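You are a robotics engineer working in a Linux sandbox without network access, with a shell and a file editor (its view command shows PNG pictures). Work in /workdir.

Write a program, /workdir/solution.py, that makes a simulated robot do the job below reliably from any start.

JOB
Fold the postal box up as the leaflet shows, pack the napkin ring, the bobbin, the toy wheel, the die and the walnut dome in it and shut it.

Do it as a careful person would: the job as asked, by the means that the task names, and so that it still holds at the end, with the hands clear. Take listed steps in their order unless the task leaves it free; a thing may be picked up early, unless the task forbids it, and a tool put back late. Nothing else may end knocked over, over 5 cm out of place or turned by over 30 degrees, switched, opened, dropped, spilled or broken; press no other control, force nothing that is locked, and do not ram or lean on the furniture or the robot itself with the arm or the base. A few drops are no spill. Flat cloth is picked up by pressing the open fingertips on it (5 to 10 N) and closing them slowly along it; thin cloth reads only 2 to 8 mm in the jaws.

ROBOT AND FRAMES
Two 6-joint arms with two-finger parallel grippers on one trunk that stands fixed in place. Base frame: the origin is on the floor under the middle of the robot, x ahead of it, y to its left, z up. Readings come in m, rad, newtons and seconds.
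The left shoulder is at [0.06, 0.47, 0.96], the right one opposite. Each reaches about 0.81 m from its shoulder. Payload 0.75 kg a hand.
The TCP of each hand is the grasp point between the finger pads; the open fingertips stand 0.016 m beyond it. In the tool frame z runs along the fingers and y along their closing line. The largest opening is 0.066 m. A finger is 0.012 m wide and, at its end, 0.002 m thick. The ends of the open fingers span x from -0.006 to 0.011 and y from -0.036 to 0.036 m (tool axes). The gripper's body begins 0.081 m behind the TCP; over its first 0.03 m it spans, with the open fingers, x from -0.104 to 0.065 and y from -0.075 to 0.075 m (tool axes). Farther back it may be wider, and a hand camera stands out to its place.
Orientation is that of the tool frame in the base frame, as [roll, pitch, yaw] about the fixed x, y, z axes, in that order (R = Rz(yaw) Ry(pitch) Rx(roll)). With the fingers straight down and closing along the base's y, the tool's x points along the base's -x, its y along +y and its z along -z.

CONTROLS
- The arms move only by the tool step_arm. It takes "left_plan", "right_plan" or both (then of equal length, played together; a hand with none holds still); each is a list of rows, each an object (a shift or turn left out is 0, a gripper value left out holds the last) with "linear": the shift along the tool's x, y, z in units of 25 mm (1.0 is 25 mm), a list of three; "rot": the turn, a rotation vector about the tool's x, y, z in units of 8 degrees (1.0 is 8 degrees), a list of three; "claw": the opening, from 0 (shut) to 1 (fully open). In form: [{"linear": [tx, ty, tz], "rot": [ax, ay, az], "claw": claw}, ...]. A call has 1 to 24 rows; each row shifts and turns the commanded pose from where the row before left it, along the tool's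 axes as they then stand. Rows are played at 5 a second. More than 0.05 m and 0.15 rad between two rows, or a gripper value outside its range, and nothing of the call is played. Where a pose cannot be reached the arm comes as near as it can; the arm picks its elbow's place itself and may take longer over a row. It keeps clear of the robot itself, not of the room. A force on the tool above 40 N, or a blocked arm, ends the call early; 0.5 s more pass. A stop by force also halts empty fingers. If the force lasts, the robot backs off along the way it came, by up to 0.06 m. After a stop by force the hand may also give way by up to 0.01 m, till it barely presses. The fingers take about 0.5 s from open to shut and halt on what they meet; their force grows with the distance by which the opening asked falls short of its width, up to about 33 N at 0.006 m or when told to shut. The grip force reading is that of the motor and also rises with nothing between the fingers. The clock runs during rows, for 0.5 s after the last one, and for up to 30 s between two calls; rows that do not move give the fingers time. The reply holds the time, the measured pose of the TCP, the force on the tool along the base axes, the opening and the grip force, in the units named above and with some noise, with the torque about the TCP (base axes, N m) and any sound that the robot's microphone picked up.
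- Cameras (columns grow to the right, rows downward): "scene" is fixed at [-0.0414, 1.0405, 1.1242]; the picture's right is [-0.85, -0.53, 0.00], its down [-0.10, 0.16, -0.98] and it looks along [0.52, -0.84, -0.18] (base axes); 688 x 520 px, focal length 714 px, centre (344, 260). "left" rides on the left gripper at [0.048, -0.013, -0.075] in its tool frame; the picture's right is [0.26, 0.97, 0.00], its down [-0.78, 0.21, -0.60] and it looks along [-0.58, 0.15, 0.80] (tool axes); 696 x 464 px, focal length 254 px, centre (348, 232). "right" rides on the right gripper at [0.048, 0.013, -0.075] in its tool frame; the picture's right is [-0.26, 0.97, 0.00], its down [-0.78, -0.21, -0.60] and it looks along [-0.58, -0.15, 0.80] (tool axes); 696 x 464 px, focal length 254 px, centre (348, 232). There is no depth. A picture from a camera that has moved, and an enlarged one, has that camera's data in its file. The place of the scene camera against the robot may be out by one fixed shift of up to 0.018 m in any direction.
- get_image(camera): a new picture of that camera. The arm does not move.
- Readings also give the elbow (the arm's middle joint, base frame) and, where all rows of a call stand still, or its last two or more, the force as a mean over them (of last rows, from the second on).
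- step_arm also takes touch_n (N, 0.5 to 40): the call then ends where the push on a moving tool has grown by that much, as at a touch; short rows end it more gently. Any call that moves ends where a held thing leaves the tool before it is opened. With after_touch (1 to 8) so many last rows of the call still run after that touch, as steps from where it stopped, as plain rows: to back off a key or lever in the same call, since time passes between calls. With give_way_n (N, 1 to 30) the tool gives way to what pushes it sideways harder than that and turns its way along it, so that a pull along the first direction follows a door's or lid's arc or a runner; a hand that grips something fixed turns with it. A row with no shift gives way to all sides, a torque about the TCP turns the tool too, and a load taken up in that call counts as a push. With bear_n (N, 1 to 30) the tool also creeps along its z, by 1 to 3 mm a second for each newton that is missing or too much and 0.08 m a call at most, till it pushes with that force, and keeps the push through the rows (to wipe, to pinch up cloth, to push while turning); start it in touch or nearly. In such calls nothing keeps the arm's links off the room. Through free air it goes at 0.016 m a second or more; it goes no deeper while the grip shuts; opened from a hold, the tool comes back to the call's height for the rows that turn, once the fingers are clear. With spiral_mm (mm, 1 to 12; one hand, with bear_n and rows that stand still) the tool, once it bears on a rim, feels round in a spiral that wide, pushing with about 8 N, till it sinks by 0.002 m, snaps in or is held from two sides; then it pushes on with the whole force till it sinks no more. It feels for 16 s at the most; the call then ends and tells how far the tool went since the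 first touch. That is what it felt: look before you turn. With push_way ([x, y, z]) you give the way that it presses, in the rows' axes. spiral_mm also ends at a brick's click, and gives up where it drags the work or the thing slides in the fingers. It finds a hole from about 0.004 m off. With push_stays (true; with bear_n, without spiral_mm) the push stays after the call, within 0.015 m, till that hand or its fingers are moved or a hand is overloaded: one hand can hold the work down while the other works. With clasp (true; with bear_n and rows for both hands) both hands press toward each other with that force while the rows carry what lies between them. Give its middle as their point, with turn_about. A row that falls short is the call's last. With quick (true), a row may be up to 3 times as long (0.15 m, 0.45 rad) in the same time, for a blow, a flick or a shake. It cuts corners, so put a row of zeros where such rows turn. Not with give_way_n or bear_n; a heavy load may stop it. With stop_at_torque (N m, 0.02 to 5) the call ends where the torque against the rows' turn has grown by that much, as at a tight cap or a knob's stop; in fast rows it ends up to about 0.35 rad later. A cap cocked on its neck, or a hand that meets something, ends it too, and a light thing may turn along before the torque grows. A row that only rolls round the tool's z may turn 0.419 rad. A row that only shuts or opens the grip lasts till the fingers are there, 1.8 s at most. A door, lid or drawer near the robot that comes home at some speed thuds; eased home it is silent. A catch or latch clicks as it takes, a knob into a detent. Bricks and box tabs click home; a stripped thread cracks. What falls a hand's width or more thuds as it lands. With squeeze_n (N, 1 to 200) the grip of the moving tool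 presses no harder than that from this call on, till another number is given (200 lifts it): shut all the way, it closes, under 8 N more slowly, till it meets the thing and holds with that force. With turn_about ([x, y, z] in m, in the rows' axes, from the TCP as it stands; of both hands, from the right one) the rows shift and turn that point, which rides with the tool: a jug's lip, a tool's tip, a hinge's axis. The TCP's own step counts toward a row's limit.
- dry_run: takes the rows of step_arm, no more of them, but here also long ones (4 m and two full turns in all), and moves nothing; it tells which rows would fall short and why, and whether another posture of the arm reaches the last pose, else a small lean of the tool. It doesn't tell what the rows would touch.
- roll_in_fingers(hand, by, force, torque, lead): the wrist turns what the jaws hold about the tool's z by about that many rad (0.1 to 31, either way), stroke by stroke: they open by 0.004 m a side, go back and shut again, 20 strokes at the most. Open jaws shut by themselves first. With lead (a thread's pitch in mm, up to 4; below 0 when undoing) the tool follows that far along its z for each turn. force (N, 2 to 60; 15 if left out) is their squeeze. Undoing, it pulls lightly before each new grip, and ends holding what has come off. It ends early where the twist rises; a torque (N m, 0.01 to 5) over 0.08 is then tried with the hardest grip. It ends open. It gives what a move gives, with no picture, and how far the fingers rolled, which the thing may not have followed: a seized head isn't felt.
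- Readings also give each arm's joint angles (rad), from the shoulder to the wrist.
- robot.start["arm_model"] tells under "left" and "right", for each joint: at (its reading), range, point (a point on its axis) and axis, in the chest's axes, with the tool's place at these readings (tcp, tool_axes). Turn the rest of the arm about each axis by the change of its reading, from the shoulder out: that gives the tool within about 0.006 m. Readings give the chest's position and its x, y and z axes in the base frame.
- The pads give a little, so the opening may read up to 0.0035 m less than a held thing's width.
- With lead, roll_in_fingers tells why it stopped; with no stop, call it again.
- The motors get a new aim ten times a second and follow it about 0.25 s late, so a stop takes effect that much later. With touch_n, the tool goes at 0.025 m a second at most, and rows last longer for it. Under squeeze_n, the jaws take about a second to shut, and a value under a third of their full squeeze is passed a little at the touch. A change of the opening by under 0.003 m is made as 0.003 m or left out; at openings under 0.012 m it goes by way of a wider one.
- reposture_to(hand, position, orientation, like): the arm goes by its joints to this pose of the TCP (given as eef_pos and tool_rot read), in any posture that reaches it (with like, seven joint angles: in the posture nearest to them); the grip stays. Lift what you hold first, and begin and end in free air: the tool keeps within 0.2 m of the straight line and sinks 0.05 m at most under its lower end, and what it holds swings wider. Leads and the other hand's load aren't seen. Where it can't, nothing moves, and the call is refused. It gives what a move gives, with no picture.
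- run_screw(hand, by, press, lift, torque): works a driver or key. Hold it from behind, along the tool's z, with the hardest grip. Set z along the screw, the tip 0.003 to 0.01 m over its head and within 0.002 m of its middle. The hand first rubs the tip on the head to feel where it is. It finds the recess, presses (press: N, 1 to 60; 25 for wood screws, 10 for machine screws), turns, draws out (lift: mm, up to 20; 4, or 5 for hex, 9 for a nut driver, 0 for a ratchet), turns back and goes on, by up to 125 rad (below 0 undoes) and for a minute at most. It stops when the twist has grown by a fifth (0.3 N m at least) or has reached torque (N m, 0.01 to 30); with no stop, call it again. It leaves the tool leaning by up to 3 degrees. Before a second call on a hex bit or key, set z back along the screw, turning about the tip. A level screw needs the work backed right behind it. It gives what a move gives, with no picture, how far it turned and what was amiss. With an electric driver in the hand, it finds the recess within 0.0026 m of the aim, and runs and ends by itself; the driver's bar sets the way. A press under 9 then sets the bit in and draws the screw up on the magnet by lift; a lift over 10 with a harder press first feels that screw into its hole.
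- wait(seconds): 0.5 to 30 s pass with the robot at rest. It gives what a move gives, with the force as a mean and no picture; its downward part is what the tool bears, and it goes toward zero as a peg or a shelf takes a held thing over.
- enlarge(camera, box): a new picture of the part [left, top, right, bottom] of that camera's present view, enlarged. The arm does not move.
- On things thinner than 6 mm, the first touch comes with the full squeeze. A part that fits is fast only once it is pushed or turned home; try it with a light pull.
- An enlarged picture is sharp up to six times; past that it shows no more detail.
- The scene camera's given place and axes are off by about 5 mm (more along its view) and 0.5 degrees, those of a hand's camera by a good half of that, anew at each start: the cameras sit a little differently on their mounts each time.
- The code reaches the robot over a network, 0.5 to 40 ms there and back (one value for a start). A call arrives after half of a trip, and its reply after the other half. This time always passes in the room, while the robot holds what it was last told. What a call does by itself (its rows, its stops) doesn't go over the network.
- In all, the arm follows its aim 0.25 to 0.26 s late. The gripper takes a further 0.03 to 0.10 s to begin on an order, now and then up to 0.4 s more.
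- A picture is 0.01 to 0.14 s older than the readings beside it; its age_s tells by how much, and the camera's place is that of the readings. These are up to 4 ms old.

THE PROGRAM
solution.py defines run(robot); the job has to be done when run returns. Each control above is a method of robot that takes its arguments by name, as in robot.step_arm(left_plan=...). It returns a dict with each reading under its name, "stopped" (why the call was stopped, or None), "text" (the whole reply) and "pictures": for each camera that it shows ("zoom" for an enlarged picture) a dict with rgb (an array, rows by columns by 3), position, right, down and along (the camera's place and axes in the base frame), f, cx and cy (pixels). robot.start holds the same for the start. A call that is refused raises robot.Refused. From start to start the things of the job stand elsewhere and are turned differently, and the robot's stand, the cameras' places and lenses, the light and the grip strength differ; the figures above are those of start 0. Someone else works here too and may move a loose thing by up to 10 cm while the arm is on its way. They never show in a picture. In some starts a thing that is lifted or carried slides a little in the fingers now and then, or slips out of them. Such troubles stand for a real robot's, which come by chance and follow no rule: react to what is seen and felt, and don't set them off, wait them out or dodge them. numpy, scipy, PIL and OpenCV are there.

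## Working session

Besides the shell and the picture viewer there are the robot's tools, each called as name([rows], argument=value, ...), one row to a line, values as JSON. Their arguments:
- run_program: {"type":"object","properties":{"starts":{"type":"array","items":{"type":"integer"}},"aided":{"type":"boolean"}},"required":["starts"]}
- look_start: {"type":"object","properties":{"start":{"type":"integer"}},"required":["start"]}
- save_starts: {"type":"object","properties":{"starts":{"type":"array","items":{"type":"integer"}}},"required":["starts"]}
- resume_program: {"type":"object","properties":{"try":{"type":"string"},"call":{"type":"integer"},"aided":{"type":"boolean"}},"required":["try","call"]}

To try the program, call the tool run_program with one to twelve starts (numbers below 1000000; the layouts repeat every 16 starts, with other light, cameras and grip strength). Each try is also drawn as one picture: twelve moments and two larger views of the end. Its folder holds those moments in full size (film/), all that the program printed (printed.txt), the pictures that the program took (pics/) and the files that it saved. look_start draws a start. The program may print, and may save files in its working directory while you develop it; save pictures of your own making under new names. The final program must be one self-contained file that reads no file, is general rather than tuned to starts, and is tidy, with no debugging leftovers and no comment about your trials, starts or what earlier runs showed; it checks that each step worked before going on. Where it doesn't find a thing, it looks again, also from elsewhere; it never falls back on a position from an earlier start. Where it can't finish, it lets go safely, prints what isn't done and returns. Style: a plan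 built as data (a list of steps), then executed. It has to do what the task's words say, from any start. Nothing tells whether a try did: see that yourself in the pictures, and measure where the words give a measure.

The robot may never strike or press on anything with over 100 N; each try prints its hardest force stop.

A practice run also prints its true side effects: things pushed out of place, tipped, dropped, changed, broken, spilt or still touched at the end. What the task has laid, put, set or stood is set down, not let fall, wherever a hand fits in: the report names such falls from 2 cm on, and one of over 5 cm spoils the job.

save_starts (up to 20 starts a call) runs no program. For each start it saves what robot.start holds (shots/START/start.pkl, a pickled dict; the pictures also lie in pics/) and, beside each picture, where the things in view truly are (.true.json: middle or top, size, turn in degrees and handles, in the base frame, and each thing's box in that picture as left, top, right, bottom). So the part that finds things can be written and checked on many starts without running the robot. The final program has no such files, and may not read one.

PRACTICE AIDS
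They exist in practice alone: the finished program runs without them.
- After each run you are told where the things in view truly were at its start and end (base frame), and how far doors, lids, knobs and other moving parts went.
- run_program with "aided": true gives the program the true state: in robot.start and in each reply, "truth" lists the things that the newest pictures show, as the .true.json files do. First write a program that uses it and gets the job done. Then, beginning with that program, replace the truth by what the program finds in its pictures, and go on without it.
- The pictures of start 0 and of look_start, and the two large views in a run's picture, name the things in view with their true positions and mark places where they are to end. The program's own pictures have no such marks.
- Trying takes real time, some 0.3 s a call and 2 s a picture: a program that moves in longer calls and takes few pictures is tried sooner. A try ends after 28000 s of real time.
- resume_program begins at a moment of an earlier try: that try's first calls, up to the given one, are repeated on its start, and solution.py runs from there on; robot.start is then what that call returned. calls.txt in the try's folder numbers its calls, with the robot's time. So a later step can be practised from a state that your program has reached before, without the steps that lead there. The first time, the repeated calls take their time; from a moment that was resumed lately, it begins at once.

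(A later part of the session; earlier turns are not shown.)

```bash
        world.disturbed(4 * MM + 0.05 * length, 3 * DEG)
        world.inspect(arm.hand)

    def prepare(self, steps):
        """Make the first of these steps possible, and give the way to do it."""
        world = self.world
        for _ in range(14):
            route = self.route(steps)
            place, ways, choice, _, cost = route[0]
            report(world, route)
            if cost > 10:
                raise Failed("there is no place for the box where the hands can do this")
            now = self.taken(route[:1])
            in_way = [name for name, at in world.items.items() if now.query(at[:2])[0] < 0.03]
            if in_way:
                name = max(in_way, key=lambda n: max((score.max() for score, _ in picks(world, n).values()), default=0))
                self.park(name, [self.taken(route), now])
            elif (place != world.place).any():
                self.drag(place)
            else:
                return chosen(ways, choice)
        raise Failed("the box could not be brought into place")
E
python3 - <<'E'
s=open('/workdir/src/a_math.py').read()
s=s.replace("from scipy.spatial.transform","from scipy.spatial import cKDTree\nfrom scipy.spatial.transform")
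open('/workdir/src/a_math.py','w').write(s)
s=open('/workdir/src/f_world.py').read()
s=s.replace('''def item_solid(name, at):''','''def item_solid(name, at, floor=TABLE):''').replace("origin=np.r_[at[:2], TABLE], corner","origin=np.r_[at[:2], floor], corner")
s=s.replace("# x and y, box frame, of each that lies in the box","# the same of each that lies in the box")
a=s.index('    def obstacles('); b=s.index('    def gaps(')
s=s[:a]+'''    def obstacles(self, hand, but=None, arms=True, thick=4 * MM):
        """All solids that this arm has to keep clear of."""
        t, B = box_frame(self.place)
        solids = self.fixed + [(t + B @ c, B @ R, half, 0) for c, R, half, _ in panel_solids(self.angles, thick)]
        solids += [item_solid(name, at) for name, at in {**self.items, **self.packed}.items() if name != but]
        if arms:
            other = self.arms[HANDS[hand == "left"]]
            solids += [block(at - 0.035, at + 0.035) for at in link_points(other.hand, other.q, *other.pose())]
            solids += hand_solids(*other.pose(), other.width)
        return solids

'''+s[b:]
s=s.replace('''    def camera(self''','''    def shift(self, place):
        """The box, and what is in it, has gone to another place."""
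        local = {name: self.point_in_box(np.r_[at[:2], 0]) for name, at in self.packed.items()}
        self.place[:] = place
        for name, at in local.items():
            self.packed[name][:2] = self.to_base((at, np.eye(3)))[0][:2]

    def camera(self''')
s=s.replace('''    def rest(self, hand):''','''    def ferry(self, hand, name, pose, height):
        """Carry a thing level to a pose, round the raised lid and whatever else stands higher."""
        arm, solids = self.arms[hand], self.obstacles(hand, name)
        (p0, R0), (p1, R1) = arm.pose(arm.goal), pose
        spin = wrap(np.arctan2(*(R1 @ R0.T)[1::-1, 0]))
        tip0, tip1, ts = p0 + R0 @ TIP, p1 + R1 @ TIP, np.linspace(0, 1, 25)[:, None]
        tip0[2], side, best = tip1[2], cross(UP, unit(tip1 - tip0 + 1e-6)), (-9, None)
        for bulge, whole in product((0, 0.06, -0.06, 0.12, -0.12, 0.2, -0.2), (0, -np.sign(spin))):
            tips = tip0 + (tip1 - tip0) * ts + side * bulge * np.sin(np.pi * ts)
            R = box_frame(ts * UP * (spin + 2 * np.pi * whole))[1] @ R0
            p = tips - R @ TIP
            q = arm.joints_for(p, R)
            if joint_margin(q) > -0.05 and np.abs(q[-1] - arm.joints_for(p1, R1)).max() < 0.1:
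                load = tips * [1, 1, 0] + UP * (TABLE + height + 0.024)
                gap = min(distance(placed(BODY, p, R), solids).min() - 0.012, distance(load, solids).min() - 0.024,
                          distance(fingers_at(p, R, arm.width), solids).min() - 0.005)
                score = min(gap, 0.004) - 0.01 * abs(bulge) - 0.002 * abs(whole)
                best = max(best, (score, list(zip(p, R))), key=lambda option: option[0])
        if best[0] < -0.008:
            raise Failed(f"there is no way to carry the {name}")
        arm.move(best[1][:1] + best[1][2::2], step=25 * MM, spin=8 * DEG, free=True)

    def rest(self, hand):''')
open('/workdir/src/f_world.py','w').write(s)
E
cat > src/m_run.py <<'E'


# ---------------------------------------------------------------- the job

def make_plan():
    plan = [Fold(f"{side} side", *angles) for side in ("right", "left") for angles in ((24, 30), (55, 68), (84, 89))]
    plan += [Ear(f"{side} {end} ear") for end in ("front", "back") for side in ("right", "left")]
    plan += [Fold("inner wall", 16, 21), Fold("inner wall", 52, 62), Fold("front wall", 13, 19), Lock()]
    plan += [Fold(name, *angles) for name, last in (("right lid wing", (88, 94)), ("left lid wing", (88, 94)),
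                                                    ("lid flap", (94, 99))) for angles in ((50, 68), last)]
    return plan + [Lift(), Swing(shut=False), *map(Pack, ITEMS), Swing(shut=True)]
E
cat > dev/stand.py <<'E'
"""stand-ins from the truth, for offline work"""
from lib import *
def room_from_truth(w,T):
    square=T['postal box']['yaw']>160
    a=(90 if square else 45)*DEG; B=turn(UP*a)
    s0,s1,d0,d1=(-.72,.36,.41,.89) if square else (-.53,.55,.225,.705)
    o=np.zeros(3)
    w.table=block((s0,-d1,.5),(s1,-d0,1),B)
    L=T.get('leaflet') or (dict(centre=[.805,-.185],yaw=-90) if square else dict(centre=[.42,-.425],yaw=-135))
    y=(L['yaw']+180)*DEG; A=turn(UP*y); foot=np.r_[L['centre'][:2],TABLE]+A[:,1]*.0965
    w.fixed=list(ROBOT)+[block((-2,-d1-1,0),(2,-d1,3),B),block((s1+.01,-d1,0),(s1+1,-d0,TABLE+.11),B),block((-.21,-.15,0),(.21,0,.31),A@turn(X_*32*DEG),foot)]
    w.items={k:np.r_[T[k]['centre'][:2],T[k]['yaw']*DEG] for k in ITEMS}
    t=T['postal box']; w.place[:]=*t['centre'][:2],(t['yaw']-90)*DEG
def offline(n):
    s,T=start_of(n)
    class R: start=s
    w=World(R); room_from_truth(w,T); return w
E
cat > /tmp/t4.py <<'E'
import sys; sys.path.insert(0,'/workdir/dev')
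from stand import *
for n in map(int,sys.argv[1:]):
    w=offline(n); P=Planner(w); plan=make_plan(); print('start',n,len(P.places),w.place); t0=time.time(); ang=w.angles
    for s in plan:
        t=time.time(); ways=P.ways(s,ang); t1=time.time(); sc=P.table(s,ang)[2]; ang=s.result(ang); s.info=f'{len(ways):3d} ways {t1-t:.1f}s {time.time()-t1:.1f}s  ok {(sc>.3).sum():3d} max {sc.max():.2f}'
    t=time.time(); r=P.route(plan); print('time',t-t0,time.time()-t); B=w.table[1]
    for s,(pl,ways,ch,a,c) in zip(plan,r):
        way=chosen(ways,ch); print(f'{s.what[:34]:34s}',s.info,'| s,d',(pl[:2]@B[:2,:2]*[1,-1]).round(3),round(pl[2]/DEG),way.hand,f'cost {way.cost:.2f} score {1.3-c**(1/3):.2f}')
E
python3 /tmp/t4.py 1 14
```

```text
start 1 491 [ 0.262      -0.194       0.52359878]
time 9.866843700408936 0.13425064086914062
fold the right side to 24 degrees  114 ways 0.1s 0.1s  ok  94 max 1.30 | s,d [0.048 0.322] 30 right cost 0.35 score 0.88
fold the right side to 55 degrees  114 ways 0.1s 0.1s  ok  95 max 1.30 | s,d [0.048 0.322] 30 right cost 0.35 score 0.95
fold the right side to 84 degrees   84 ways 0.0s 0.0s  ok  87 max 1.30 | s,d [0.048 0.322] 30 right cost 0.35 score 0.95
fold the left side to 24 degrees   114 ways 0.1s 0.1s  ok  85 max 1.30 | s,d [0.048 0.322] 30 right cost 0.06 score 1.24
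fold the left side to 55 degrees   114 ways 0.1s 0.1s  ok 111 max 1.30 | s,d [0.048 0.322] 30 right cost 0.06 score 1.24
fold the left side to 84 degrees    84 ways 0.1s 0.1s  ok 146 max 1.30 | s,d [0.048 0.322] 30 right cost 0.06 score 1.24
turn the right front ear in          2 ways 0.0s 0.0s  ok  50 max 1.30 | s,d [0.048 0.322] 30 right cost 0.00 score 1.30
turn the left front ear in           2 ways 0.0s 0.0s  ok  26 max 1.30 | s,d [0.048 0.322] 30 right cost 0.00 score 1.30
turn the right back ear in           2 ways 0.0s 0.0s  ok 125 max 1.30 | s,d [0.125 0.37 ] 34 right cost 0.00 score 0.36
turn the left back ear in            2 ways 0.0s 0.0s  ok  91 max 1.30 | s,d [0.125 0.37 ] 34 right cost 0.00 score 0.61
fold the inner wall to 16 degrees   16 ways 0.0s 0.0s  ok  27 max 1.11 | s,d [0.125 0.37 ] 34 right cost 0.35 score 0.88
fold the inner wall to 52 degrees   16 ways 0.0s 0.0s  ok  29 max 1.24 | s,d [0.125 0.37 ] 34 right cost 0.06 score 1.07
fold the front wall to 13 degrees   14 ways 0.0s 0.0s  ok 109 max 1.26 | s,d [0.125 0.37 ] 34 right cost 0.06 score 1.07
lock the front wall                 34 ways 1.4s 0.6s  ok  59 max 1.18 | s,d [0.275 0.355] 46 left cost 0.49 score 0.82
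fold the right lid wing to 50 degr 114 ways 0.1s 0.2s  ok 107 max 1.30 | s,d [0.275 0.355] 46 right cost 0.16 score 1.14
fold the right lid wing to 88 degr  78 ways 0.1s 0.1s  ok 113 max 1.30 | s,d [0.275 0.355] 46 right cost 0.10 score 1.20
fold the left lid wing to 50 degre  90 ways 0.1s 0.1s  ok 152 max 1.16 | s,d [0.275 0.355] 46 right cost 0.14 score 0.66
fold the left lid wing to 88 degre  78 ways 0.1s 0.2s  ok 210 max 1.30 | s,d [0.275 0.355] 46 right cost 0.00 score 1.30
fold the lid flap to 50 degrees     86 ways 0.2s 0.3s  ok 146 max 1.30 | s,d [0.275 0.355] 46 right cost 0.16 score 0.68
fold the lid flap to 94 degrees     74 ways 0.1s 0.3s  ok 169 max 1.30 | s,d [0.275 0.355] 46 right cost 0.10 score 1.11
lift the lid                        60 ways 2.4s 0.4s  ok 135 max 1.18 | s,d [0.275 0.355] 46 right cost 0.27 score 1.04
raise the back wall                 20 ways 0.6s 0.1s  ok  99 max 1.18 | s,d [0.275 0.355] 46 right cost 0.32 score 0.58
pack the napkin ring                40 ways 0.2s 0.0s  ok 190 max 1.30 | s,d [0.275 0.355] 46 right cost 0.06 score 1.24
pack the bobbin                     40 ways 0.0s 0.0s  ok 190 max 1.30 | s,d [0.275 0.355] 46 right cost 0.06 score 1.24
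pack the toy wheel                  40 ways 0.0s 0.0s  ok 190 max 1.30 | s,d [0.275 0.355] 46 right cost 0.06 score 1.24
pack the die                        40 ways 0.0s 0.0s  ok 190 max 1.30 | s,d [0.275 0.355] 46 right cost 0.06 score 1.24
pack the walnut dome                40 ways 0.0s 0.0s  ok 190 max 1.30 | s,d [0.275 0.355] 46 right cost 0.06 score 1.24
shut the lid                        20 ways 1.0s 0.1s  ok 124 max 1.18 | s,d [0.275 0.355] 46 right cost 0.10 score 1.18
start 14 520 [ 0.531      -0.196      -4.62512252]
time 7.980956315994263 0.07935643196105957
fold the right side to 24 degrees  114 ways 0.1s 0.1s  ok  94 max 1.30 | s,d [0.15 0.34] -325 right cost 0.00 score 1.30
fold the right side to 55 degrees  114 ways 0.1s 0.0s  ok  94 max 1.30 | s,d [0.15 0.34] -325 right cost 0.00 score 1.30
fold the right side to 84 degrees   84 ways 0.0s 0.0s  ok  85 max 1.30 | s,d [0.15 0.34] -325 right cost 0.00 score 0.94
fold the left side to 24 degrees   114 ways 0.1s 0.1s  ok  83 max 1.30 | s,d [0.15 0.34] -325 right cost 0.00 score 1.30
fold the left side to 55 degrees   114 ways 0.1s 0.1s  ok  96 max 1.30 | s,d [0.15 0.34] -325 right cost 0.00 score 1.30
fold the left side to 84 degrees    84 ways 0.0s 0.0s  ok 110 max 1.30 | s,d [0.15 0.34] -325 right cost 0.00 score 1.30
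turn the right front ear in          2 ways 0.0s 0.0s  ok  41 max 1.30 | s,d [0.15 0.34] -325 right cost 0.00 score 1.25
turn the left front ear in           2 ways 0.0s 0.0s  ok  18 max 1.30 | s,d [0.15 0.34] -325 right cost 0.00 score 1.30
turn the right back ear in           2 ways 0.0s 0.0s  ok  92 max 1.30 | s,d [0.125 0.385] -325 right cost 0.00 score 0.77
turn the left back ear in            2 ways 0.0s 0.0s  ok  98 max 1.30 | s,d [0.125 0.385] -325 right cost 0.00 score 1.12
fold the inner wall to 16 degrees   16 ways 0.0s 0.0s  ok  23 max 0.95 | s,d [0.125 0.385] -325 right cost 0.35 score 0.64
fold the inner wall to 52 degrees   16 ways 0.0s 0.0s  ok  24 max 1.24 | s,d [0.125 0.385] -325 right cost 0.06 score 1.24
fold the front wall to 13 degrees   14 ways 0.0s 0.0s  ok  89 max 1.24 | s,d [0.125 0.385] -325 right cost 0.06 score 1.24
lock the front wall                 34 ways 0.8s 0.4s  ok  56 max 1.18 | s,d [0.275 0.355] -313 left cost 0.49 score 0.82
fold the right lid wing to 50 degr 114 ways 0.1s 0.1s  ok  89 max 1.30 | s,d [0.275 0.355] -313 right cost 0.16 score 1.14
fold the right lid wing to 88 degr  78 ways 0.1s 0.1s  ok  96 max 1.30 | s,d [0.275 0.355] -313 right cost 0.10 score 1.20
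fold the left lid wing to 50 degre  90 ways 0.1s 0.1s  ok 109 max 1.16 | s,d [0.275 0.355] -313 right cost 0.14 score 0.97
fold the left lid wing to 88 degre  78 ways 0.1s 0.1s  ok 160 max 1.30 | s,d [0.275 0.355] -313 right cost 0.00 score 1.30
fold the lid flap to 50 degrees     86 ways 0.1s 0.2s  ok 122 max 1.30 | s,d [0.275 0.355] -313 right cost 0.10 score 1.00
fold the lid flap to 94 degrees     74 ways 0.1s 0.2s  ok 143 max 1.30 | s,d [0.275 0.355] -313 right cost 0.10 score 1.20
lift the lid                        60 ways 2.2s 0.3s  ok 103 max 1.18 | s,d [0.275 0.355] -313 right cost 0.27 score 1.04
raise the back wall                 20 ways 0.5s 0.1s  ok  87 max 1.18 | s,d [0.275 0.355] -313 right cost 0.32 score 0.59
pack the napkin ring                40 ways 0.2s 0.0s  ok 190 max 1.30 | s,d [0.275 0.355] -313 right cost 0.06 score 1.24
pack the bobbin                     40 ways 0.0s 0.0s  ok 190 max 1.30 | s,d [0.275 0.355] -313 right cost 0.06 score 1.24
pack the toy wheel                  40 ways 0.0s 0.0s  ok 190 max 1.30 | s,d [0.275 0.355] -313 right cost 0.06 score 1.24
pack the die                        40 ways 0.0s 0.0s  ok 190 max 1.30 | s,d [0.275 0.355] -313 right cost 0.06 score 1.24
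pack the walnut dome                40 ways 0.0s 0.0s  ok 190 max 1.30 | s,d [0.275 0.355] -313 right cost 0.06 score 1.24
shut the lid                        20 ways 1.0s 0.2s  ok 126 max 1.18 | s,d [0.275 0.355] -313 right cost 0.10 score 1.18
```

```bash
cd /workdir; ls; wc -l src/*.py dev/*.py; cat src/a_math.py src/b_card.py
```

```text
dev
pics
runs
shots
solution.py
src
start0
summ.py
    65 src/a_math.py
    94 src/b_card.py
   165 src/c_vision.py
   242 src/d_arm.py
   136 src/e_space.py
   195 src/f_world.py
    44 src/g_survey.py
   285 src/i_fold.py
   259 src/j_two.py
   154 src/k_items.py
   251 src/l_plan.py
    11 src/m_run.py
    73 dev/base.py
    17 dev/cal1.py
    34 dev/cal2.py
    21 dev/cal3.py
   141 dev/card.py
    21 dev/dry.py
    29 dev/env1.py
    68 dev/exp.py
     6 dev/fake.py
    54 dev/fing1.py
    44 dev/geo1.py
    13 dev/geo2.py
    23 dev/geo3.py
    26 dev/id.py
    26 dev/id2.py
     7 dev/id3.py
    18 dev/jl.py
     7 dev/jl2.py
     8 dev/lib.py
    13 dev/mont.py
    15 dev/mount.py
   132 dev/prim.py
    31 dev/prim2.py
    82 dev/prim3.py
   100 dev/prim4.py
    57 dev/prim5.py
    33 dev/prim6.py
   138 dev/prim7.py
   133 dev/prim8.py
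    43 dev/rig.py
    17 dev/stand.py
  3331 total
import re
from itertools import product

import cv2
import numpy as np
from scipy.optimize import least_squares
from scipy.spatial import cKDTree
from scipy.spatial.transform import Rotation

MM = 1e-3
DEG = np.pi / 180
X_, Y_, UP = np.eye(3)
TABLE = 0.74                    # height of the table top
HALF = 1.5 * MM                 # half the thickness of the card


class Failed(Exception):
    """A step could not be carried out."""


def cross(a, b):
    return np.array([a[1] * b[2] - a[2] * b[1], a[2] * b[0] - a[0] * b[2], a[0] * b[1] - a[1] * b[0]])


def skew(v):
    return np.array([[0, -v[2], v[1]], [v[2], 0, -v[0]], [-v[1], v[0], 0]])


def turn(v):
    """Rotation matrix of a rotation vector."""
    angle = np.sqrt(v[0] ** 2 + v[1] ** 2 + v[2] ** 2)
    if angle < 1e-12:
        return np.eye(3)
    k = skew(np.asarray(v) / angle)
    return np.eye(3) + np.sin(angle) * k + (1 - np.cos(angle)) * k @ k


def turn_of(R):
    """Rotation vector of a rotation matrix."""
    return Rotation.from_matrix(R).as_rotvec()


def unit(v):
    v = np.asarray(v, float)
    return v / np.linalg.norm(v)


def wrap(a):
    return (a + np.pi) % (2 * np.pi) - np.pi


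def axes(z, y):
    """Tool orientation with the fingers along z, closing as nearly along y as can be."""
    z = unit(z)
    y = unit(y - z * (y @ z))
    return np.column_stack([cross(y, z), y, z])


def inside(poly, pts):
    """Which of the 2D points lie in the polygon."""
    a, b = poly[None], np.roll(poly, -1, 0)[None]
    x, y = pts[:, 0, None], pts[:, 1, None]
    dy = b[..., 1] - a[..., 1]
    at = a[..., 0] + (y - a[..., 1]) * (b[..., 0] - a[..., 0]) / np.where(dy == 0, 1, dy)
    return (((a[..., 1] > y) != (b[..., 1] > y)) & (x < at)).sum(1) % 2 == 1


# ---------------------------------------------------------------- the blank
# Box frame: origin in the middle of the base, x towards the front wall, y towards the right side.

def make_panels():
    panels = {}

    def add(name, parent, hinge, out, outline, creases):
        out = np.array([*out, 0.0])
        panels[name] = dict(parent=parent, at=np.array([*hinge, 0]) * MM, out=out, axis=cross(out, UP),
                            poly=np.array(outline, float) * MM, creases=creases)

    def both(half):
        return half + [(u, -v) for u, v in half[::-1]]

    def one(half, s):
        return [(u, s * v) for u, v in half]

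    add("base", None, (0, 0), (1, 0), both([(86.7, 81.5), (-86.6, 81.5)]), {0, 1, 2, 3})
    for s, side in ((1, "right"), (-1, "left")):
        add(f"{side} side", "base", (0, s * 81.5), (0, s),
            one([(83, 81.5), (83, 124.5), (-83, 124.5), (-83, 81.5)], s), {0, 2, 3})
        add(f"{side} front ear", f"{side} side", (83.2, s * 103.5), (1, 0),
            one([(83, 84.7), (138.4, 84.7), (138.4, 112.1), (118, 122.4), (83, 122.4)], s), {4})
        add(f"{side} back ear", f"{side} side", (-83.2, s * 103.5), (-1, 0),
            one([(-83, 84.7), (-132.3, 84.7), (-132.3, 112.4), (-112.7, 122.5), (-83, 122.5)], s), {4})
    add("front wall", "base", (86.7, 0), (1, 0), both([(86.7, 81.5), (92, 82.7), (129.5, 82.7)]), {2, 5})
    add("wall top", "front wall", (129.5, 0), (1, 0), both([(129.5, 78.8), (136.5, 78.7)]), {1, 3})
    add("inner wall", "wall top", (136.5, 0), (1, 0),
        both([(136.5, 78.6), (176.4, 75.8), (176.4, 62), (179.4, 60), (179.4, 29), (176.4, 27)]), {11})
    add("back wall", "base", (-86.6, 0), (-1, 0), both([(-86.6, 81.6), (-129.7, 81.6)]), {1, 3})
    add("lid", "back wall", (-129.7, 0), (-1, 0), both([(-129.7, 77.5), (-292.4, 77.5)]), {0, 1, 2, 3})
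    for s, side in ((1, "right"), (-1, "left")):
        add(f"{side} lid wing", "lid", (-211, s * 77), (0, s),
            one([(-134.6, 77.5), (-136.1, 84.2), (-140.7, 91.2), (-148, 97.6), (-158.1, 104.6), (-173, 112),
                 (-270.9, 112), (-285.1, 77.5)], s), {7})
    add("lid flap", "lid", (-292.4, 0), (-1, 0), both([(-292.4, 72.7), (-326.4, 59.9)]), {3})
    return panels


PANELS = make_panels()
NAMES = list(PANELS)
SLOTS = [np.array([(77.6, s * 26.4), (81.8, s * 26.4), (81.8, s * 63), (77.6, s * 63)]) * MM for s in (1, -1)]


def carried_by(name):
    """Indices of the panels that move when this one turns."""
    out = [NAMES.index(name)]
    for other, panel in PANELS.items():
        if panel["parent"] == name:
            out += carried_by(other)
    return out


def make_edge_points(step=3.5 * MM):
    """Points on the cut edges of the flat blank, with their outward normals and panel indices."""
    rows = []
    for k, panel in enumerate(PANELS.values()):
        loops = [(panel["poly"], panel["creases"], 1)] + [(slot, (), -1) for slot in SLOTS if k == 0]
        for poly, creases, sense in loops:
            ahead = np.roll(poly, -1, 0)
            sense *= np.sign((poly[:, 0] * ahead[:, 1] - poly[:, 1] * ahead[:, 0]).sum())
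            for i, (a, b) in enumerate(zip(poly, ahead)):
                length = np.linalg.norm(b - a)
                if i in creases or length < 4 * MM:
                    continue
                t, n = (b - a) / length, max(1, round((length - 2 * MM) / step))
                for j in range(n):
                    u, v = a + t * (MM + (length - 2 * MM) * (j + 0.5) / n)
                    rows.append((u, v, 0, t[1] * sense, -t[0] * sense, 0, k))
    rows = np.array(rows)
    return rows[:, :3], rows[:, 3:6], rows[:, 6].astype(int)


CARRIED = {name: carried_by(name) for name in NAMES}
EDGE_AT, EDGE_OUT, EDGE_PANEL = make_edge_points()


def panel_frames(angles):
    """For each panel, the (R, t) that takes a point of the flat blank to the box frame."""
    frames = {"base": (np.eye(3), np.zeros(3))}
    for name, panel in list(PANELS.items())[1:]:
        R0, t0 = frames[panel["parent"]]
        R = turn(panel["axis"] * angles.get(name, 0.0))
        frames[name] = (R0 @ R, t0 + R0 @ (panel["at"] - R @ panel["at"]))
    return frames


def crease(name, angles):
    """A panel's crease in the box frame: middle, direction of the unfolded panel, its inner normal, axis."""
    panel = PANELS[name]
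    R, t = panel_frames(angles)[panel["parent"]]
    return R @ panel["at"] + t, R @ panel["out"], R[:, 2], R @ panel["axis"]
```

```bash
cd /workdir; cat src/c_vision.py src/d_arm.py
```

```text
# ---------------------------------------------------------------- pictures

def nominal_mount(hand):
    """Place and axes (right, down, along) of a hand camera in its tool frame."""
    s = 1 if hand == "right" else -1
    along = unit([-0.5772, -0.1528 * s, 0.8022])
    right = unit([-0.256 * s, 0.9667, 0])
    right = unit(right - along * (right @ along))
    return np.array([48.2, 12.7 * s, -75.0]) * MM, np.column_stack([right, cross(along, right), along])


def stated_camera(pic):
    U, _, V = np.linalg.svd(np.column_stack([pic["right"], pic["down"], pic["along"]]))
    return np.array(pic["position"], float), U @ V


def project(pic, c, R, pts):
    """Pixels and depths of points seen from a camera at c with axes R."""
    Y = (pts - c) @ R
    centre = np.array([pic["cx"], pic["cy"]]) - 0.5
    return centre + pic["f"] * Y[..., :2] / np.maximum(Y[..., 2:], 1e-4), Y[..., 2]


def profiles(image, px, normals, offsets):
    """Image values along short lines across an edge."""
    total = 0
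    for side in (-1, 0, 1):
        start = px + side * normals[:, ::-1] * [1, -1]
        mx, my = [(start[:, j, None] + normals[:, j, None] * offsets).astype("f4") for j in (0, 1)]
        total = total + cv2.remap(image, mx, my, cv2.INTER_CUBIC, borderMode=cv2.BORDER_REPLICATE)
    return total / 3


def image_normals(px, ahead, outside):
    t = ahead - px
    n = (t / np.linalg.norm(t, axis=1)[:, None])[:, ::-1] * [1, -1]
    return n * np.sign(((outside - px) * n).sum(1))[:, None]


def finger_outline(opening):
    """Points on the fingers' silhouette (tool frame), points just ahead of them, and points inside."""
    rows = []
    for s in (1, -1):
        a, a2, b, b2, c = (np.array([x, s * (opening / MM / 2 + y), z]) * MM for x, y, z in (
            (7.6, 2.77, 16), (15.13, 18.76, -21.1), (-2.08, 0.2, 16), (-20.83, 5.36, -36.1), (7.6, 0.2, 16)))
        for p, q, ts in ((a, a2, np.linspace(0.1, 1, 10)), (b, b2, np.linspace(0.1, 1, 10)),
                         (c, b, np.linspace(0.3, 0.7, 4))):
            rows += [(p + (q - p) * t, p + (q - p) * (t + 0.01), (a2 + b2 + b + c) / 4) for t in ts]
    return np.array(rows).transpose(1, 0, 2)


def fit_mount(pic, hand, opening):
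    """Where the hand camera really sits, from the fingers in its picture; with the share that fitted."""
    c0, R0 = nominal_mount(hand)
    pts, ahead, within = finger_outline(opening)
    grey = pic["rgb"].astype("f4").mean(2)

    def pixels(d, p):
        return project(pic, c0 + d[:3] * MM, R0 @ turn(d[3:] * 1e-3), p)[0]

    d = np.zeros(6)
    for reach in (18, 12, 6, 4, 3):
        px = pixels(d, pts)
        n = -image_normals(px, pixels(d, ahead), pixels(d, within))
        offsets = np.arange(-reach - 1, reach + 1.1, 0.25)
        values = profiles(grey, px, n, offsets)
        rise = (values[:, 8:] - values[:, :-8]) * (values[:, :-8] < 75)
        found = rise.max(1) > 20
        edge = px + n * offsets[4:-4][rise.argmax(1)][:, None]
        fit = least_squares(lambda x: np.r_[((pixels(x, pts) - edge) * n).sum(1) * found, x * 0.1], d,
                            loss="soft_l1" if reach > 6 else "cauchy", f_scale=2 if reach > 6 else 0.5)
        d = fit.x
    return (c0 + d[:3] * MM, R0 @ turn(d[3:] * 1e-3)), np.mean(found & (np.abs(fit.fun[:-6]) < 0.5))


def place_edges(frames, eye, which=slice(None)):
    """Edge points on the faces turned to the eye, with outward and face normals, and how squarely they are seen."""
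    k = EDGE_PANEL[which]
    Rs = np.array([frames[name][0] for name in NAMES])[k]
    pts = np.einsum("nij,nj->ni", Rs, EDGE_AT[which]) + np.array([frames[name][1] for name in NAMES])[k]
    sight = eye - pts
    facing = (sight * Rs[:, :, 2]).sum(1) / np.linalg.norm(sight, axis=1)
    pts += Rs[:, :, 2] * (np.sign(facing) * HALF)[:, None]
    return pts, np.einsum("nij,nj->ni", Rs, EDGE_OUT[which]), Rs[:, :, 2], np.abs(facing)


def unhidden(frames, eye, pts, own):
    """Which points no other panel hides from the eye."""
    free = np.ones(len(pts), bool)
    for k, name in enumerate(NAMES):
        R, t = frames[name]
        a, b = (pts - t) @ R, (eye - t) @ R
        s = (np.sign(b[2]) * HALF * 0.9 - a[:, 2]) / (b[2] - a[:, 2] + 1e-12)
        i = np.flatnonzero((s > 0) & (s < 1) & (own != k) & free)
        if len(i):
            free[i[inside(PANELS[name]["poly"], (a[i] + s[i, None] * (b - a[i]))[:, :2])]] = False
    return free


class View:
    """A picture prepared for fitting the card's edges."""

    def __init__(self, pic):
        self.pic = pic
        rgb = pic["rgb"].astype("f4")
        self.card = cv2.GaussianBlur(rgb[..., 0] - 0.5 * rgb[..., 2], (0, 0), 0.6)
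        self.warmth = cv2.GaussianBlur((rgb[..., 0] - rgb[..., 2]) / (rgb.sum(2) + 20), (0, 0), 1)
        black = (rgb.max(2) < 75) & (rgb[..., 0] - rgb[..., 2] < 8 + 0.2 * rgb[..., 0])
        black = cv2.morphologyEx(black.astype("u1"), cv2.MORPH_OPEN, np.ones((7, 7), "u1"))
        self.robot = cv2.dilate(black, np.ones((9, 9), "u1")).astype("f4")

    def edges(self, c, R, angles):
        """The edge points in sight: indices, pixels and outward normals in the picture."""
        frames = panel_frames(angles)
        pts, out, face, facing = place_edges(frames, c)
        px, depth = project(self.pic, c, R, pts)
        size = np.array(self.card.shape[::-1])
        i = np.flatnonzero((facing > 0.12) & (depth > 0.02) & (px > 4).all(1) & (px < size - 5).all(1))
        i = i[self.robot[px[i, 1].astype(int), px[i, 0].astype(int)] == 0]
        i = i[unhidden(frames, c, pts[i], EDGE_PANEL[i])]
        ahead = project(self.pic, c, R, pts[i] + np.cross(face[i], out[i]) * MM)[0]
        return i, px[i], image_normals(px[i], ahead, project(self.pic, c, R, pts[i] + out[i] * MM)[0])

    def steps(self, px, n, reach):
        """How strongly the card ends at each offset across the given edge points."""
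        offsets = np.arange(-reach - 1, reach + 1.1, 0.25)
        values = profiles(self.card, px, n, offsets)
        offsets = offsets[4:-4]
        return offsets, (values[:, :-8] - values[:, 8:]) * (profiles(self.robot, px, n, offsets) < 0.5)

    def fit(self, c, R, angles, free, prior, reaches):
        """Refine the camera's pose in the box frame and the free angles; prior is their covariance."""
        angles, x, info = dict(angles), np.zeros(len(prior)), np.linalg.inv(prior)
        for reach in reaches:
            i, px, n = self.edges(c, R, angles)
            if len(i) < 8:
                return None
            offsets, drop = self.steps(px, n, reach)
            j = (np.minimum(drop, 60) * np.exp(-0.72 * (offsets / reach) ** 2)).argmax(1)
            row = np.arange(len(j))
            for _ in range(10):
                on = drop[row, np.minimum(j + 1, len(offsets) - 1)] > drop[row, j]
                j = j + on - (~on & (drop[row, np.maximum(j - 1, 0)] > drop[row, j]))
            edge, trust = px + n * offsets[j][:, None], np.clip((drop[row, j] - 6) / 15, 0, 1)
            for _ in range(4):
                pts = place_edges(panel_frames(angles), c, i)[0]
                px, depth = project(self.pic, c, R, pts)
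                miss = ((edge - px) * n).sum(1)
                slope = np.c_[n, -(n * ((pts - c) @ R)[:, :2]).sum(1) / depth] * (self.pic["f"] / depth)[:, None] @ R.T
                columns = [-slope, -np.cross(pts - c, slope)]
                for name in free:
                    at, _, _, axis = crease(name, angles)
                    moved = np.isin(EDGE_PANEL[i], CARRIED[name])
                    columns.append(((np.cross(axis, pts - at) * slope).sum(1) * moved)[:, None])
                J = np.hstack(columns)
                weight = trust / (1 + (5 * miss / reach) ** 2) ** 2 / (1 + reach / 4) ** 2
                normal = J.T @ (J * weight[:, None]) + info
                d = np.linalg.solve(normal, J.T @ (weight * miss) - info @ x)
                x, c, R = x + d, c + d[:3], turn(d[3:6]) @ R
                for name, change in zip(free, d[6:]):
                    angles[name] = angles.get(name, 0.0) + change
        good = (np.abs(miss) < 1.2) & (trust > 0.3)
        return dict(c=c, R=R, angles=angles, x=x, cov=np.linalg.inv(normal), good=good, panel=EDGE_PANEL[i])


# ---------------------------------------------------------------- the arms

JOINTS = [0, 1, 3, 4, 5, 6]     # the six real joints among the seven readings
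STIFFNESS = np.array([140, 265, 250, 55, 70, 10.4])             # N m / rad
DRAG = np.array([2, 20, 7, 3, 5, 3]) * 1e-3                     # lag of a joint that moves on, rad
PRESSED_DRAG = np.array([2, 10, 5, 3, 5, 3]) * 1e-3             # the same while a press takes the arm's weight
PRESSED_BIAS = np.array([0, 16, -6, 0, 0, 0]) * 1e-3
OPEN = 0.066                    # largest opening
TIP = np.array([2.75, 0, 16]) * MM                              # between the fingertips, tool frame


def shoulder(hand):
    return np.array([0.06, 0.47 if hand == "left" else -0.47, 0.96])


def forward(hand, q):
    """TCP, tool axes and Jacobian at these joint angles."""
    s = -1 if hand == "left" else 1
    p, R, points, spin = shoulder(hand), np.eye(3), [], []
    links = ((0, 0, 0), (0.06, 0, 0.3), (0, 0, 0.3), (0, 0, 0), (0, 0, 0), (0, 0, 0.2))
    for angle, axis, link in zip(q, (s * UP, Y_, Y_, s * UP, Y_, s * UP), links):
        points.append(p)
        spin.append(R @ axis)
        R = R @ turn(axis * angle)
        p = p + R @ link
    return p, R, np.vstack([np.cross(spin, p - np.array(points)).T, np.array(spin).T])


def inverse(hand, p, R):
    """Joint angles (elbow up, wrist bent down) for tool poses; NaN where they are out of reach."""
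    s = -1 if hand == "left" else 1
    w = p - 0.2 * R[..., 2] - shoulder(hand)
    r = np.hypot(w[..., 0], w[..., 1])
    far, upper, bend = np.hypot(r, w[..., 2]), np.hypot(0.06, 0.3), np.arctan2(0.06, 0.3)
    with np.errstate(invalid="ignore"):
        lift = np.arctan2(r, w[..., 2]) - np.arccos((upper ** 2 + far ** 2 - 0.09) / (2 * upper * far)) - bend
        elbow = np.pi - np.arccos((upper ** 2 + 0.09 - far ** 2) / (0.6 * upper)) + bend
    waist = np.arctan2(w[..., 1], w[..., 0])
    cw, sw, ce, se = np.cos(waist), np.sin(waist), np.cos(lift + elbow), np.sin(lift + elbow)
    forearm = np.stack([np.stack(row, -1) for row in (
        (cw * ce, sw * ce, -se), (-sw, cw, 0 * cw), (cw * se, sw * se, ce))], -2)
    M = forearm @ R
    return np.stack([s * waist, lift, elbow, s * np.arctan2(M[..., 1, 2], M[..., 0, 2]),
                     np.arccos(np.clip(M[..., 2, 2], -1, 1)), s * np.arctan2(M[..., 2, 1], -M[..., 2, 0])], -1)


def pressing(J, lag):
    """The downward force that a lag of the three big joints stands for."""
    return -np.linalg.solve(J[:3, :3].T, (STIFFNESS * lag)[:3])[2]


class Arm:
    """One arm: its readings, its calibration, and moves that allow for its joints' friction."""

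    def __init__(self, robot, hand, errors):
        self.robot, self.hand = robot, hand
        self.errors = errors    # joint offsets, tool shift, base shift, and what is left over near here
        self.read(robot.start)
        sag = self.q[[1, 2, 4]].sum() - np.pi                   # the hand starts out told to point straight down
        self.command = forward(hand, (self.q - sag * np.array([0, 0.65, 0.3, 0, 0.05, 0])) * [1, 1, 1, 0, 1, 1])[:2]
        self.goal = self.q.copy()
        self.opening = OPEN
        self.sense = np.zeros(6)                                # the way that each joint last moved
        self.bias = np.array([0, -18, 0, 0, 0, 0]) * 1e-3       # lag that is left in free air
        self.trim = np.zeros(6)                                 # lag that is left under a press
        self.boost = 0.0                                        # force that a press has fallen short by
        self.travel = 0.0
        self.mount = nominal_mount(hand)

    def read(self, reply):
        h = self.hand
        R = Rotation.from_euler("xyz", reply[h + "_tool_rot"]).as_matrix()
        self.q = inverse(h, np.array(reply[h + "_eef_pos"]), R)
        joints = np.array(reply[h + "_joint angles"])[JOINTS]
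        if not np.abs(self.q - joints).max() < 0.02:
            self.q = joints
        self.force = np.array(reply.get(h + "_mean force", reply[h + "_force"]))
        self.torque = np.array(reply[h + "_wrist_torque"])
        self.width = reply[h + "_grip_width"]
        self.squeeze = reply[h + "_finger_force"]
        self.text = reply["text"]

    def pose(self, q=None):
        """Best estimate of the true TCP and tool axes."""
        e = self.errors
        p, R, _ = forward(self.hand, (self.q if q is None else q) + e[:6])
        return p + R @ e[6:9] + e[9:12] + e[12:15], turn(e[15:18]) @ R

    def tip(self, finger=0):
        """Where a fingertip (1 or -1 along the tool's y), or the point between them, is."""
        p, R = self.pose()
        return p + R @ (TIP + Y_ * finger * self.width / 2)

    def joints_for(self, p, R):
        e = self.errors
        R = turn(-e[15:18]) @ R
        return inverse(self.hand, p - R @ e[6:9] - e[9:12] - e[12:15], R) - e[:6]

    def rows(self, q, opening, force=0.0, finger=0, shove=np.zeros(3), quick=False):
        """Rows that lead on to these joint angles, with what friction and a press on a fingertip ask for."""
        change = q - self.goal
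        self.sense = np.clip(self.sense + change / 0.002, -1, 1)
        self.travel += np.abs(change).max()
        self.goal = q
        _, R, J = forward(self.hand, q)
        lever = R @ (TIP + Y_ * finger * self.width / 2)
        aim = q + self.bias + DRAG * self.sense
        if force:
            load = -J.T @ np.r_[UP, cross(lever, UP)] / STIFFNESS
            aim = q + self.bias + min(force / 14, 1) * PRESSED_BIAS + PRESSED_DRAG * self.sense + self.trim
            aim += load * force + load * (self.boost - pressing(J, self.trim)) * [1, 1, 1, 0, 0, 0]
        aim += J.T @ np.r_[shove, cross(lever, shove)] / STIFFNESS
        p, R, _ = forward(self.hand, aim)
        (p0, R0), rows = self.command, []
        shift, spin = p - p0, turn_of(R0.T @ R)
        n = int(max(np.linalg.norm(shift) / 0.049, np.linalg.norm(spin) / 0.145) / (3 if quick else 1)) + 1
        for k in range(n):
            rows.append({"linear": (R0.T @ shift / n / 0.025).tolist(), "rot": (spin / n / (8 * DEG)).tolist()})
            if opening != self.opening:
                rows[-1]["claw"] = float(np.clip((self.opening + (opening - self.opening) * (k + 1) / n) / OPEN, 0, 1))
            R0 = R0 @ turn(spin / n)
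        self.command, self.opening = (p, R), opening
        return rows

    def play(self, path, **options):
        """Go through a list of aims. Card that leaves the fingers is no reason to stay stopped."""
        path = list(path)
        while path:
            rows, ends = [], []
            while len(ends) < len(path) and len(rows) < 19:
                rows += self.rows(*path[len(ends)], quick=options.get("quick"))
                ends.append(len(rows))
            reply = self.robot.step_arm(**{self.hand + "_plan": rows}, **options)
            self.read(reply)
            done = len(ends)
            if reply["stopped"]:
                self.command, self.goal = forward(self.hand, self.q)[:2], self.q.copy()
                if "left the tool" not in reply["stopped"]:
                    raise Failed(f"the {self.hand} arm was {reply['stopped']}")
                row = re.search(r"row (\d+)", reply["stopped"])
                done, self.opening = np.searchsorted(ends, int(row[1]) if row else len(rows)), self.width
            del path[:done]

    def line(self, poses, opening, step, spin):
        """Joint angles and openings along straight lines through poses, each (p, R) or (p, R, opening)."""
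        (p0, R0), o0, path = self.pose(self.goal), self.opening, []
        for p, R, *given in poses:
            o = given[0] if given else o0 if opening is None else opening
            w = turn_of(R0.T @ R)
            n = int(max(np.linalg.norm(p - p0) / step, np.linalg.norm(w) / spin)) + 1
            for t in np.arange(1, n + 1) / n:
                q = self.joints_for(p0 + (p - p0) * t, R0 @ turn(w * t))
                if np.isnan(q).any():
                    raise Failed(f"out of the {self.hand} arm's reach")
                path.append((q, o if t == 1 else o0 + (o - o0) * t))
            p0, R0, o0 = p, R, o
        return path

    def learn(self, start):
        """After a move in free air, take the lag that is left into the joints' bias."""
        moved = (np.abs(self.q - start) > 0.004) & (np.abs(self.sense) == 1)
        self.bias += np.where(moved, 0.8, 0.5) * np.clip(self.goal - self.q, -0.03, 0.03)

    def move(self, poses, opening=None, step=6 * MM, spin=3 * DEG, rest=1, free=False, **options):
        """Go along straight lines through true tool poses."""
        start, path = self.q, self.line(poses, opening, step, spin)
        self.trim, self.boost = np.zeros(6), 0.0
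        self.play(path + path[-1:] * rest, **options)
        if free:
            self.learn(start)

    def press(self, poses, force, finger=0, opening=None, step=6 * MM, spin=3 * DEG, shove=np.zeros(3), **options):
        """Go through poses while a fingertip bears down; what is amiss is made up for in the next call."""
        if not self.trim.any():
            self.sense[1:3] = 0
        qs, openings = zip(*self.line(poses, opening, step, spin))
        if openings[-1] != self.opening:                        # the fingers answer a row sooner than the arm
            qs, openings = qs + qs[-1:], (self.opening,) + openings
        self.play([(q, o, force, finger, shove) for q, o in zip(qs, openings)], **options)
        self.adapt(force)

    def push(self, poses, forces, finger, **options):
        """Go through poses while a fingertip meets the given force at each."""
        self.trim, self.boost = np.zeros(6), 0.0
        path = [(self.joints_for(p, R), opening, 0, finger, force) for (p, R, opening), force in zip(poses, forces)]
        if np.isnan([step[0] for step in path]).any():
            raise Failed(f"out of the {self.hand} arm's reach")
        self.play(path + path[-1:], **options)

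    def insist(self, pose, force, finger, more=8.0):
        """Push on along a force, by up to so many newtons, till the fingertip is where the pose has it."""
        way, added = unit(force), 0.0
        for _ in range(3):
            short = (pose[0] + pose[1] @ (TIP + Y_ * finger * pose[2] / 2) - self.tip(finger)) @ way
            if short < 1.2 * MM or added >= more:
                break
            added = min(more, added + short / MM)
            self.push([pose], [force + way * added], finger)

    def bear(self, pose, force, finger=0):
        """Press at one pose till the force is there."""
        for _ in range(3):
            self.press([pose], force, finger)
            if abs(self.force[2] - force) < 3:
                break

    def adapt(self, force):
        J, miss = forward(self.hand, self.q)[2], self.goal - self.q
        miss -= np.linalg.lstsq(J, np.eye(6)[2] * (J[2] @ miss), rcond=0.01)[0]
        self.trim = np.clip(self.trim + 0.6 * miss, -0.06, 0.06)
        self.boost = np.clip(self.boost + 0.6 * (force - self.force[2]), -14, 20)

    def swing(self, postures, opening=None):
        """A move by the joints, in free air."""
        corners = np.array([self.goal, *np.atleast_2d(postures)])
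        if np.isnan(corners).any():
            raise Failed(f"out of the {self.hand} arm's reach")
        start = self.q
        way = np.r_[0, np.cumsum((np.abs(np.diff(corners, axis=0)) * [1, 1, 1, 0.6, 0.6, 0.6]).max(1) + 1e-9)]
        n = int(way[-1] / 0.07) + 2
        at = way[-1] * (1 - np.cos(np.pi * np.r_[1:n + 1, n] / n)) / 2
        opening = self.opening if opening is None else opening
        self.play([(np.array([np.interp(s, way, joint) for joint in corners.T]), opening) for s in at])
        self.learn(start)

    def settle(self, p, R, within=0.8 * MM, tries=3):
        """Come to rest at a pose in free air."""
        for _ in range(tries):
            self.move([(p, R)], free=True)
            now, axes_now = self.pose()
            if np.linalg.norm(now - p) < within and np.linalg.norm(turn_of(axes_now @ R.T)) < 0.7 * DEG:
                break

    def grip(self, opening, **options):
        rows = [{"linear": [0, 0, 0], "claw": opening / OPEN}, {"linear": [0, 0, 0]}]
        reply = self.robot.step_arm(**{self.hand + "_plan": rows}, **options)
        self.read(reply)
        self.opening = opening
        if reply["stopped"]:
            self.command, self.goal = forward(self.hand, self.q)[:2], self.q.copy()
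```

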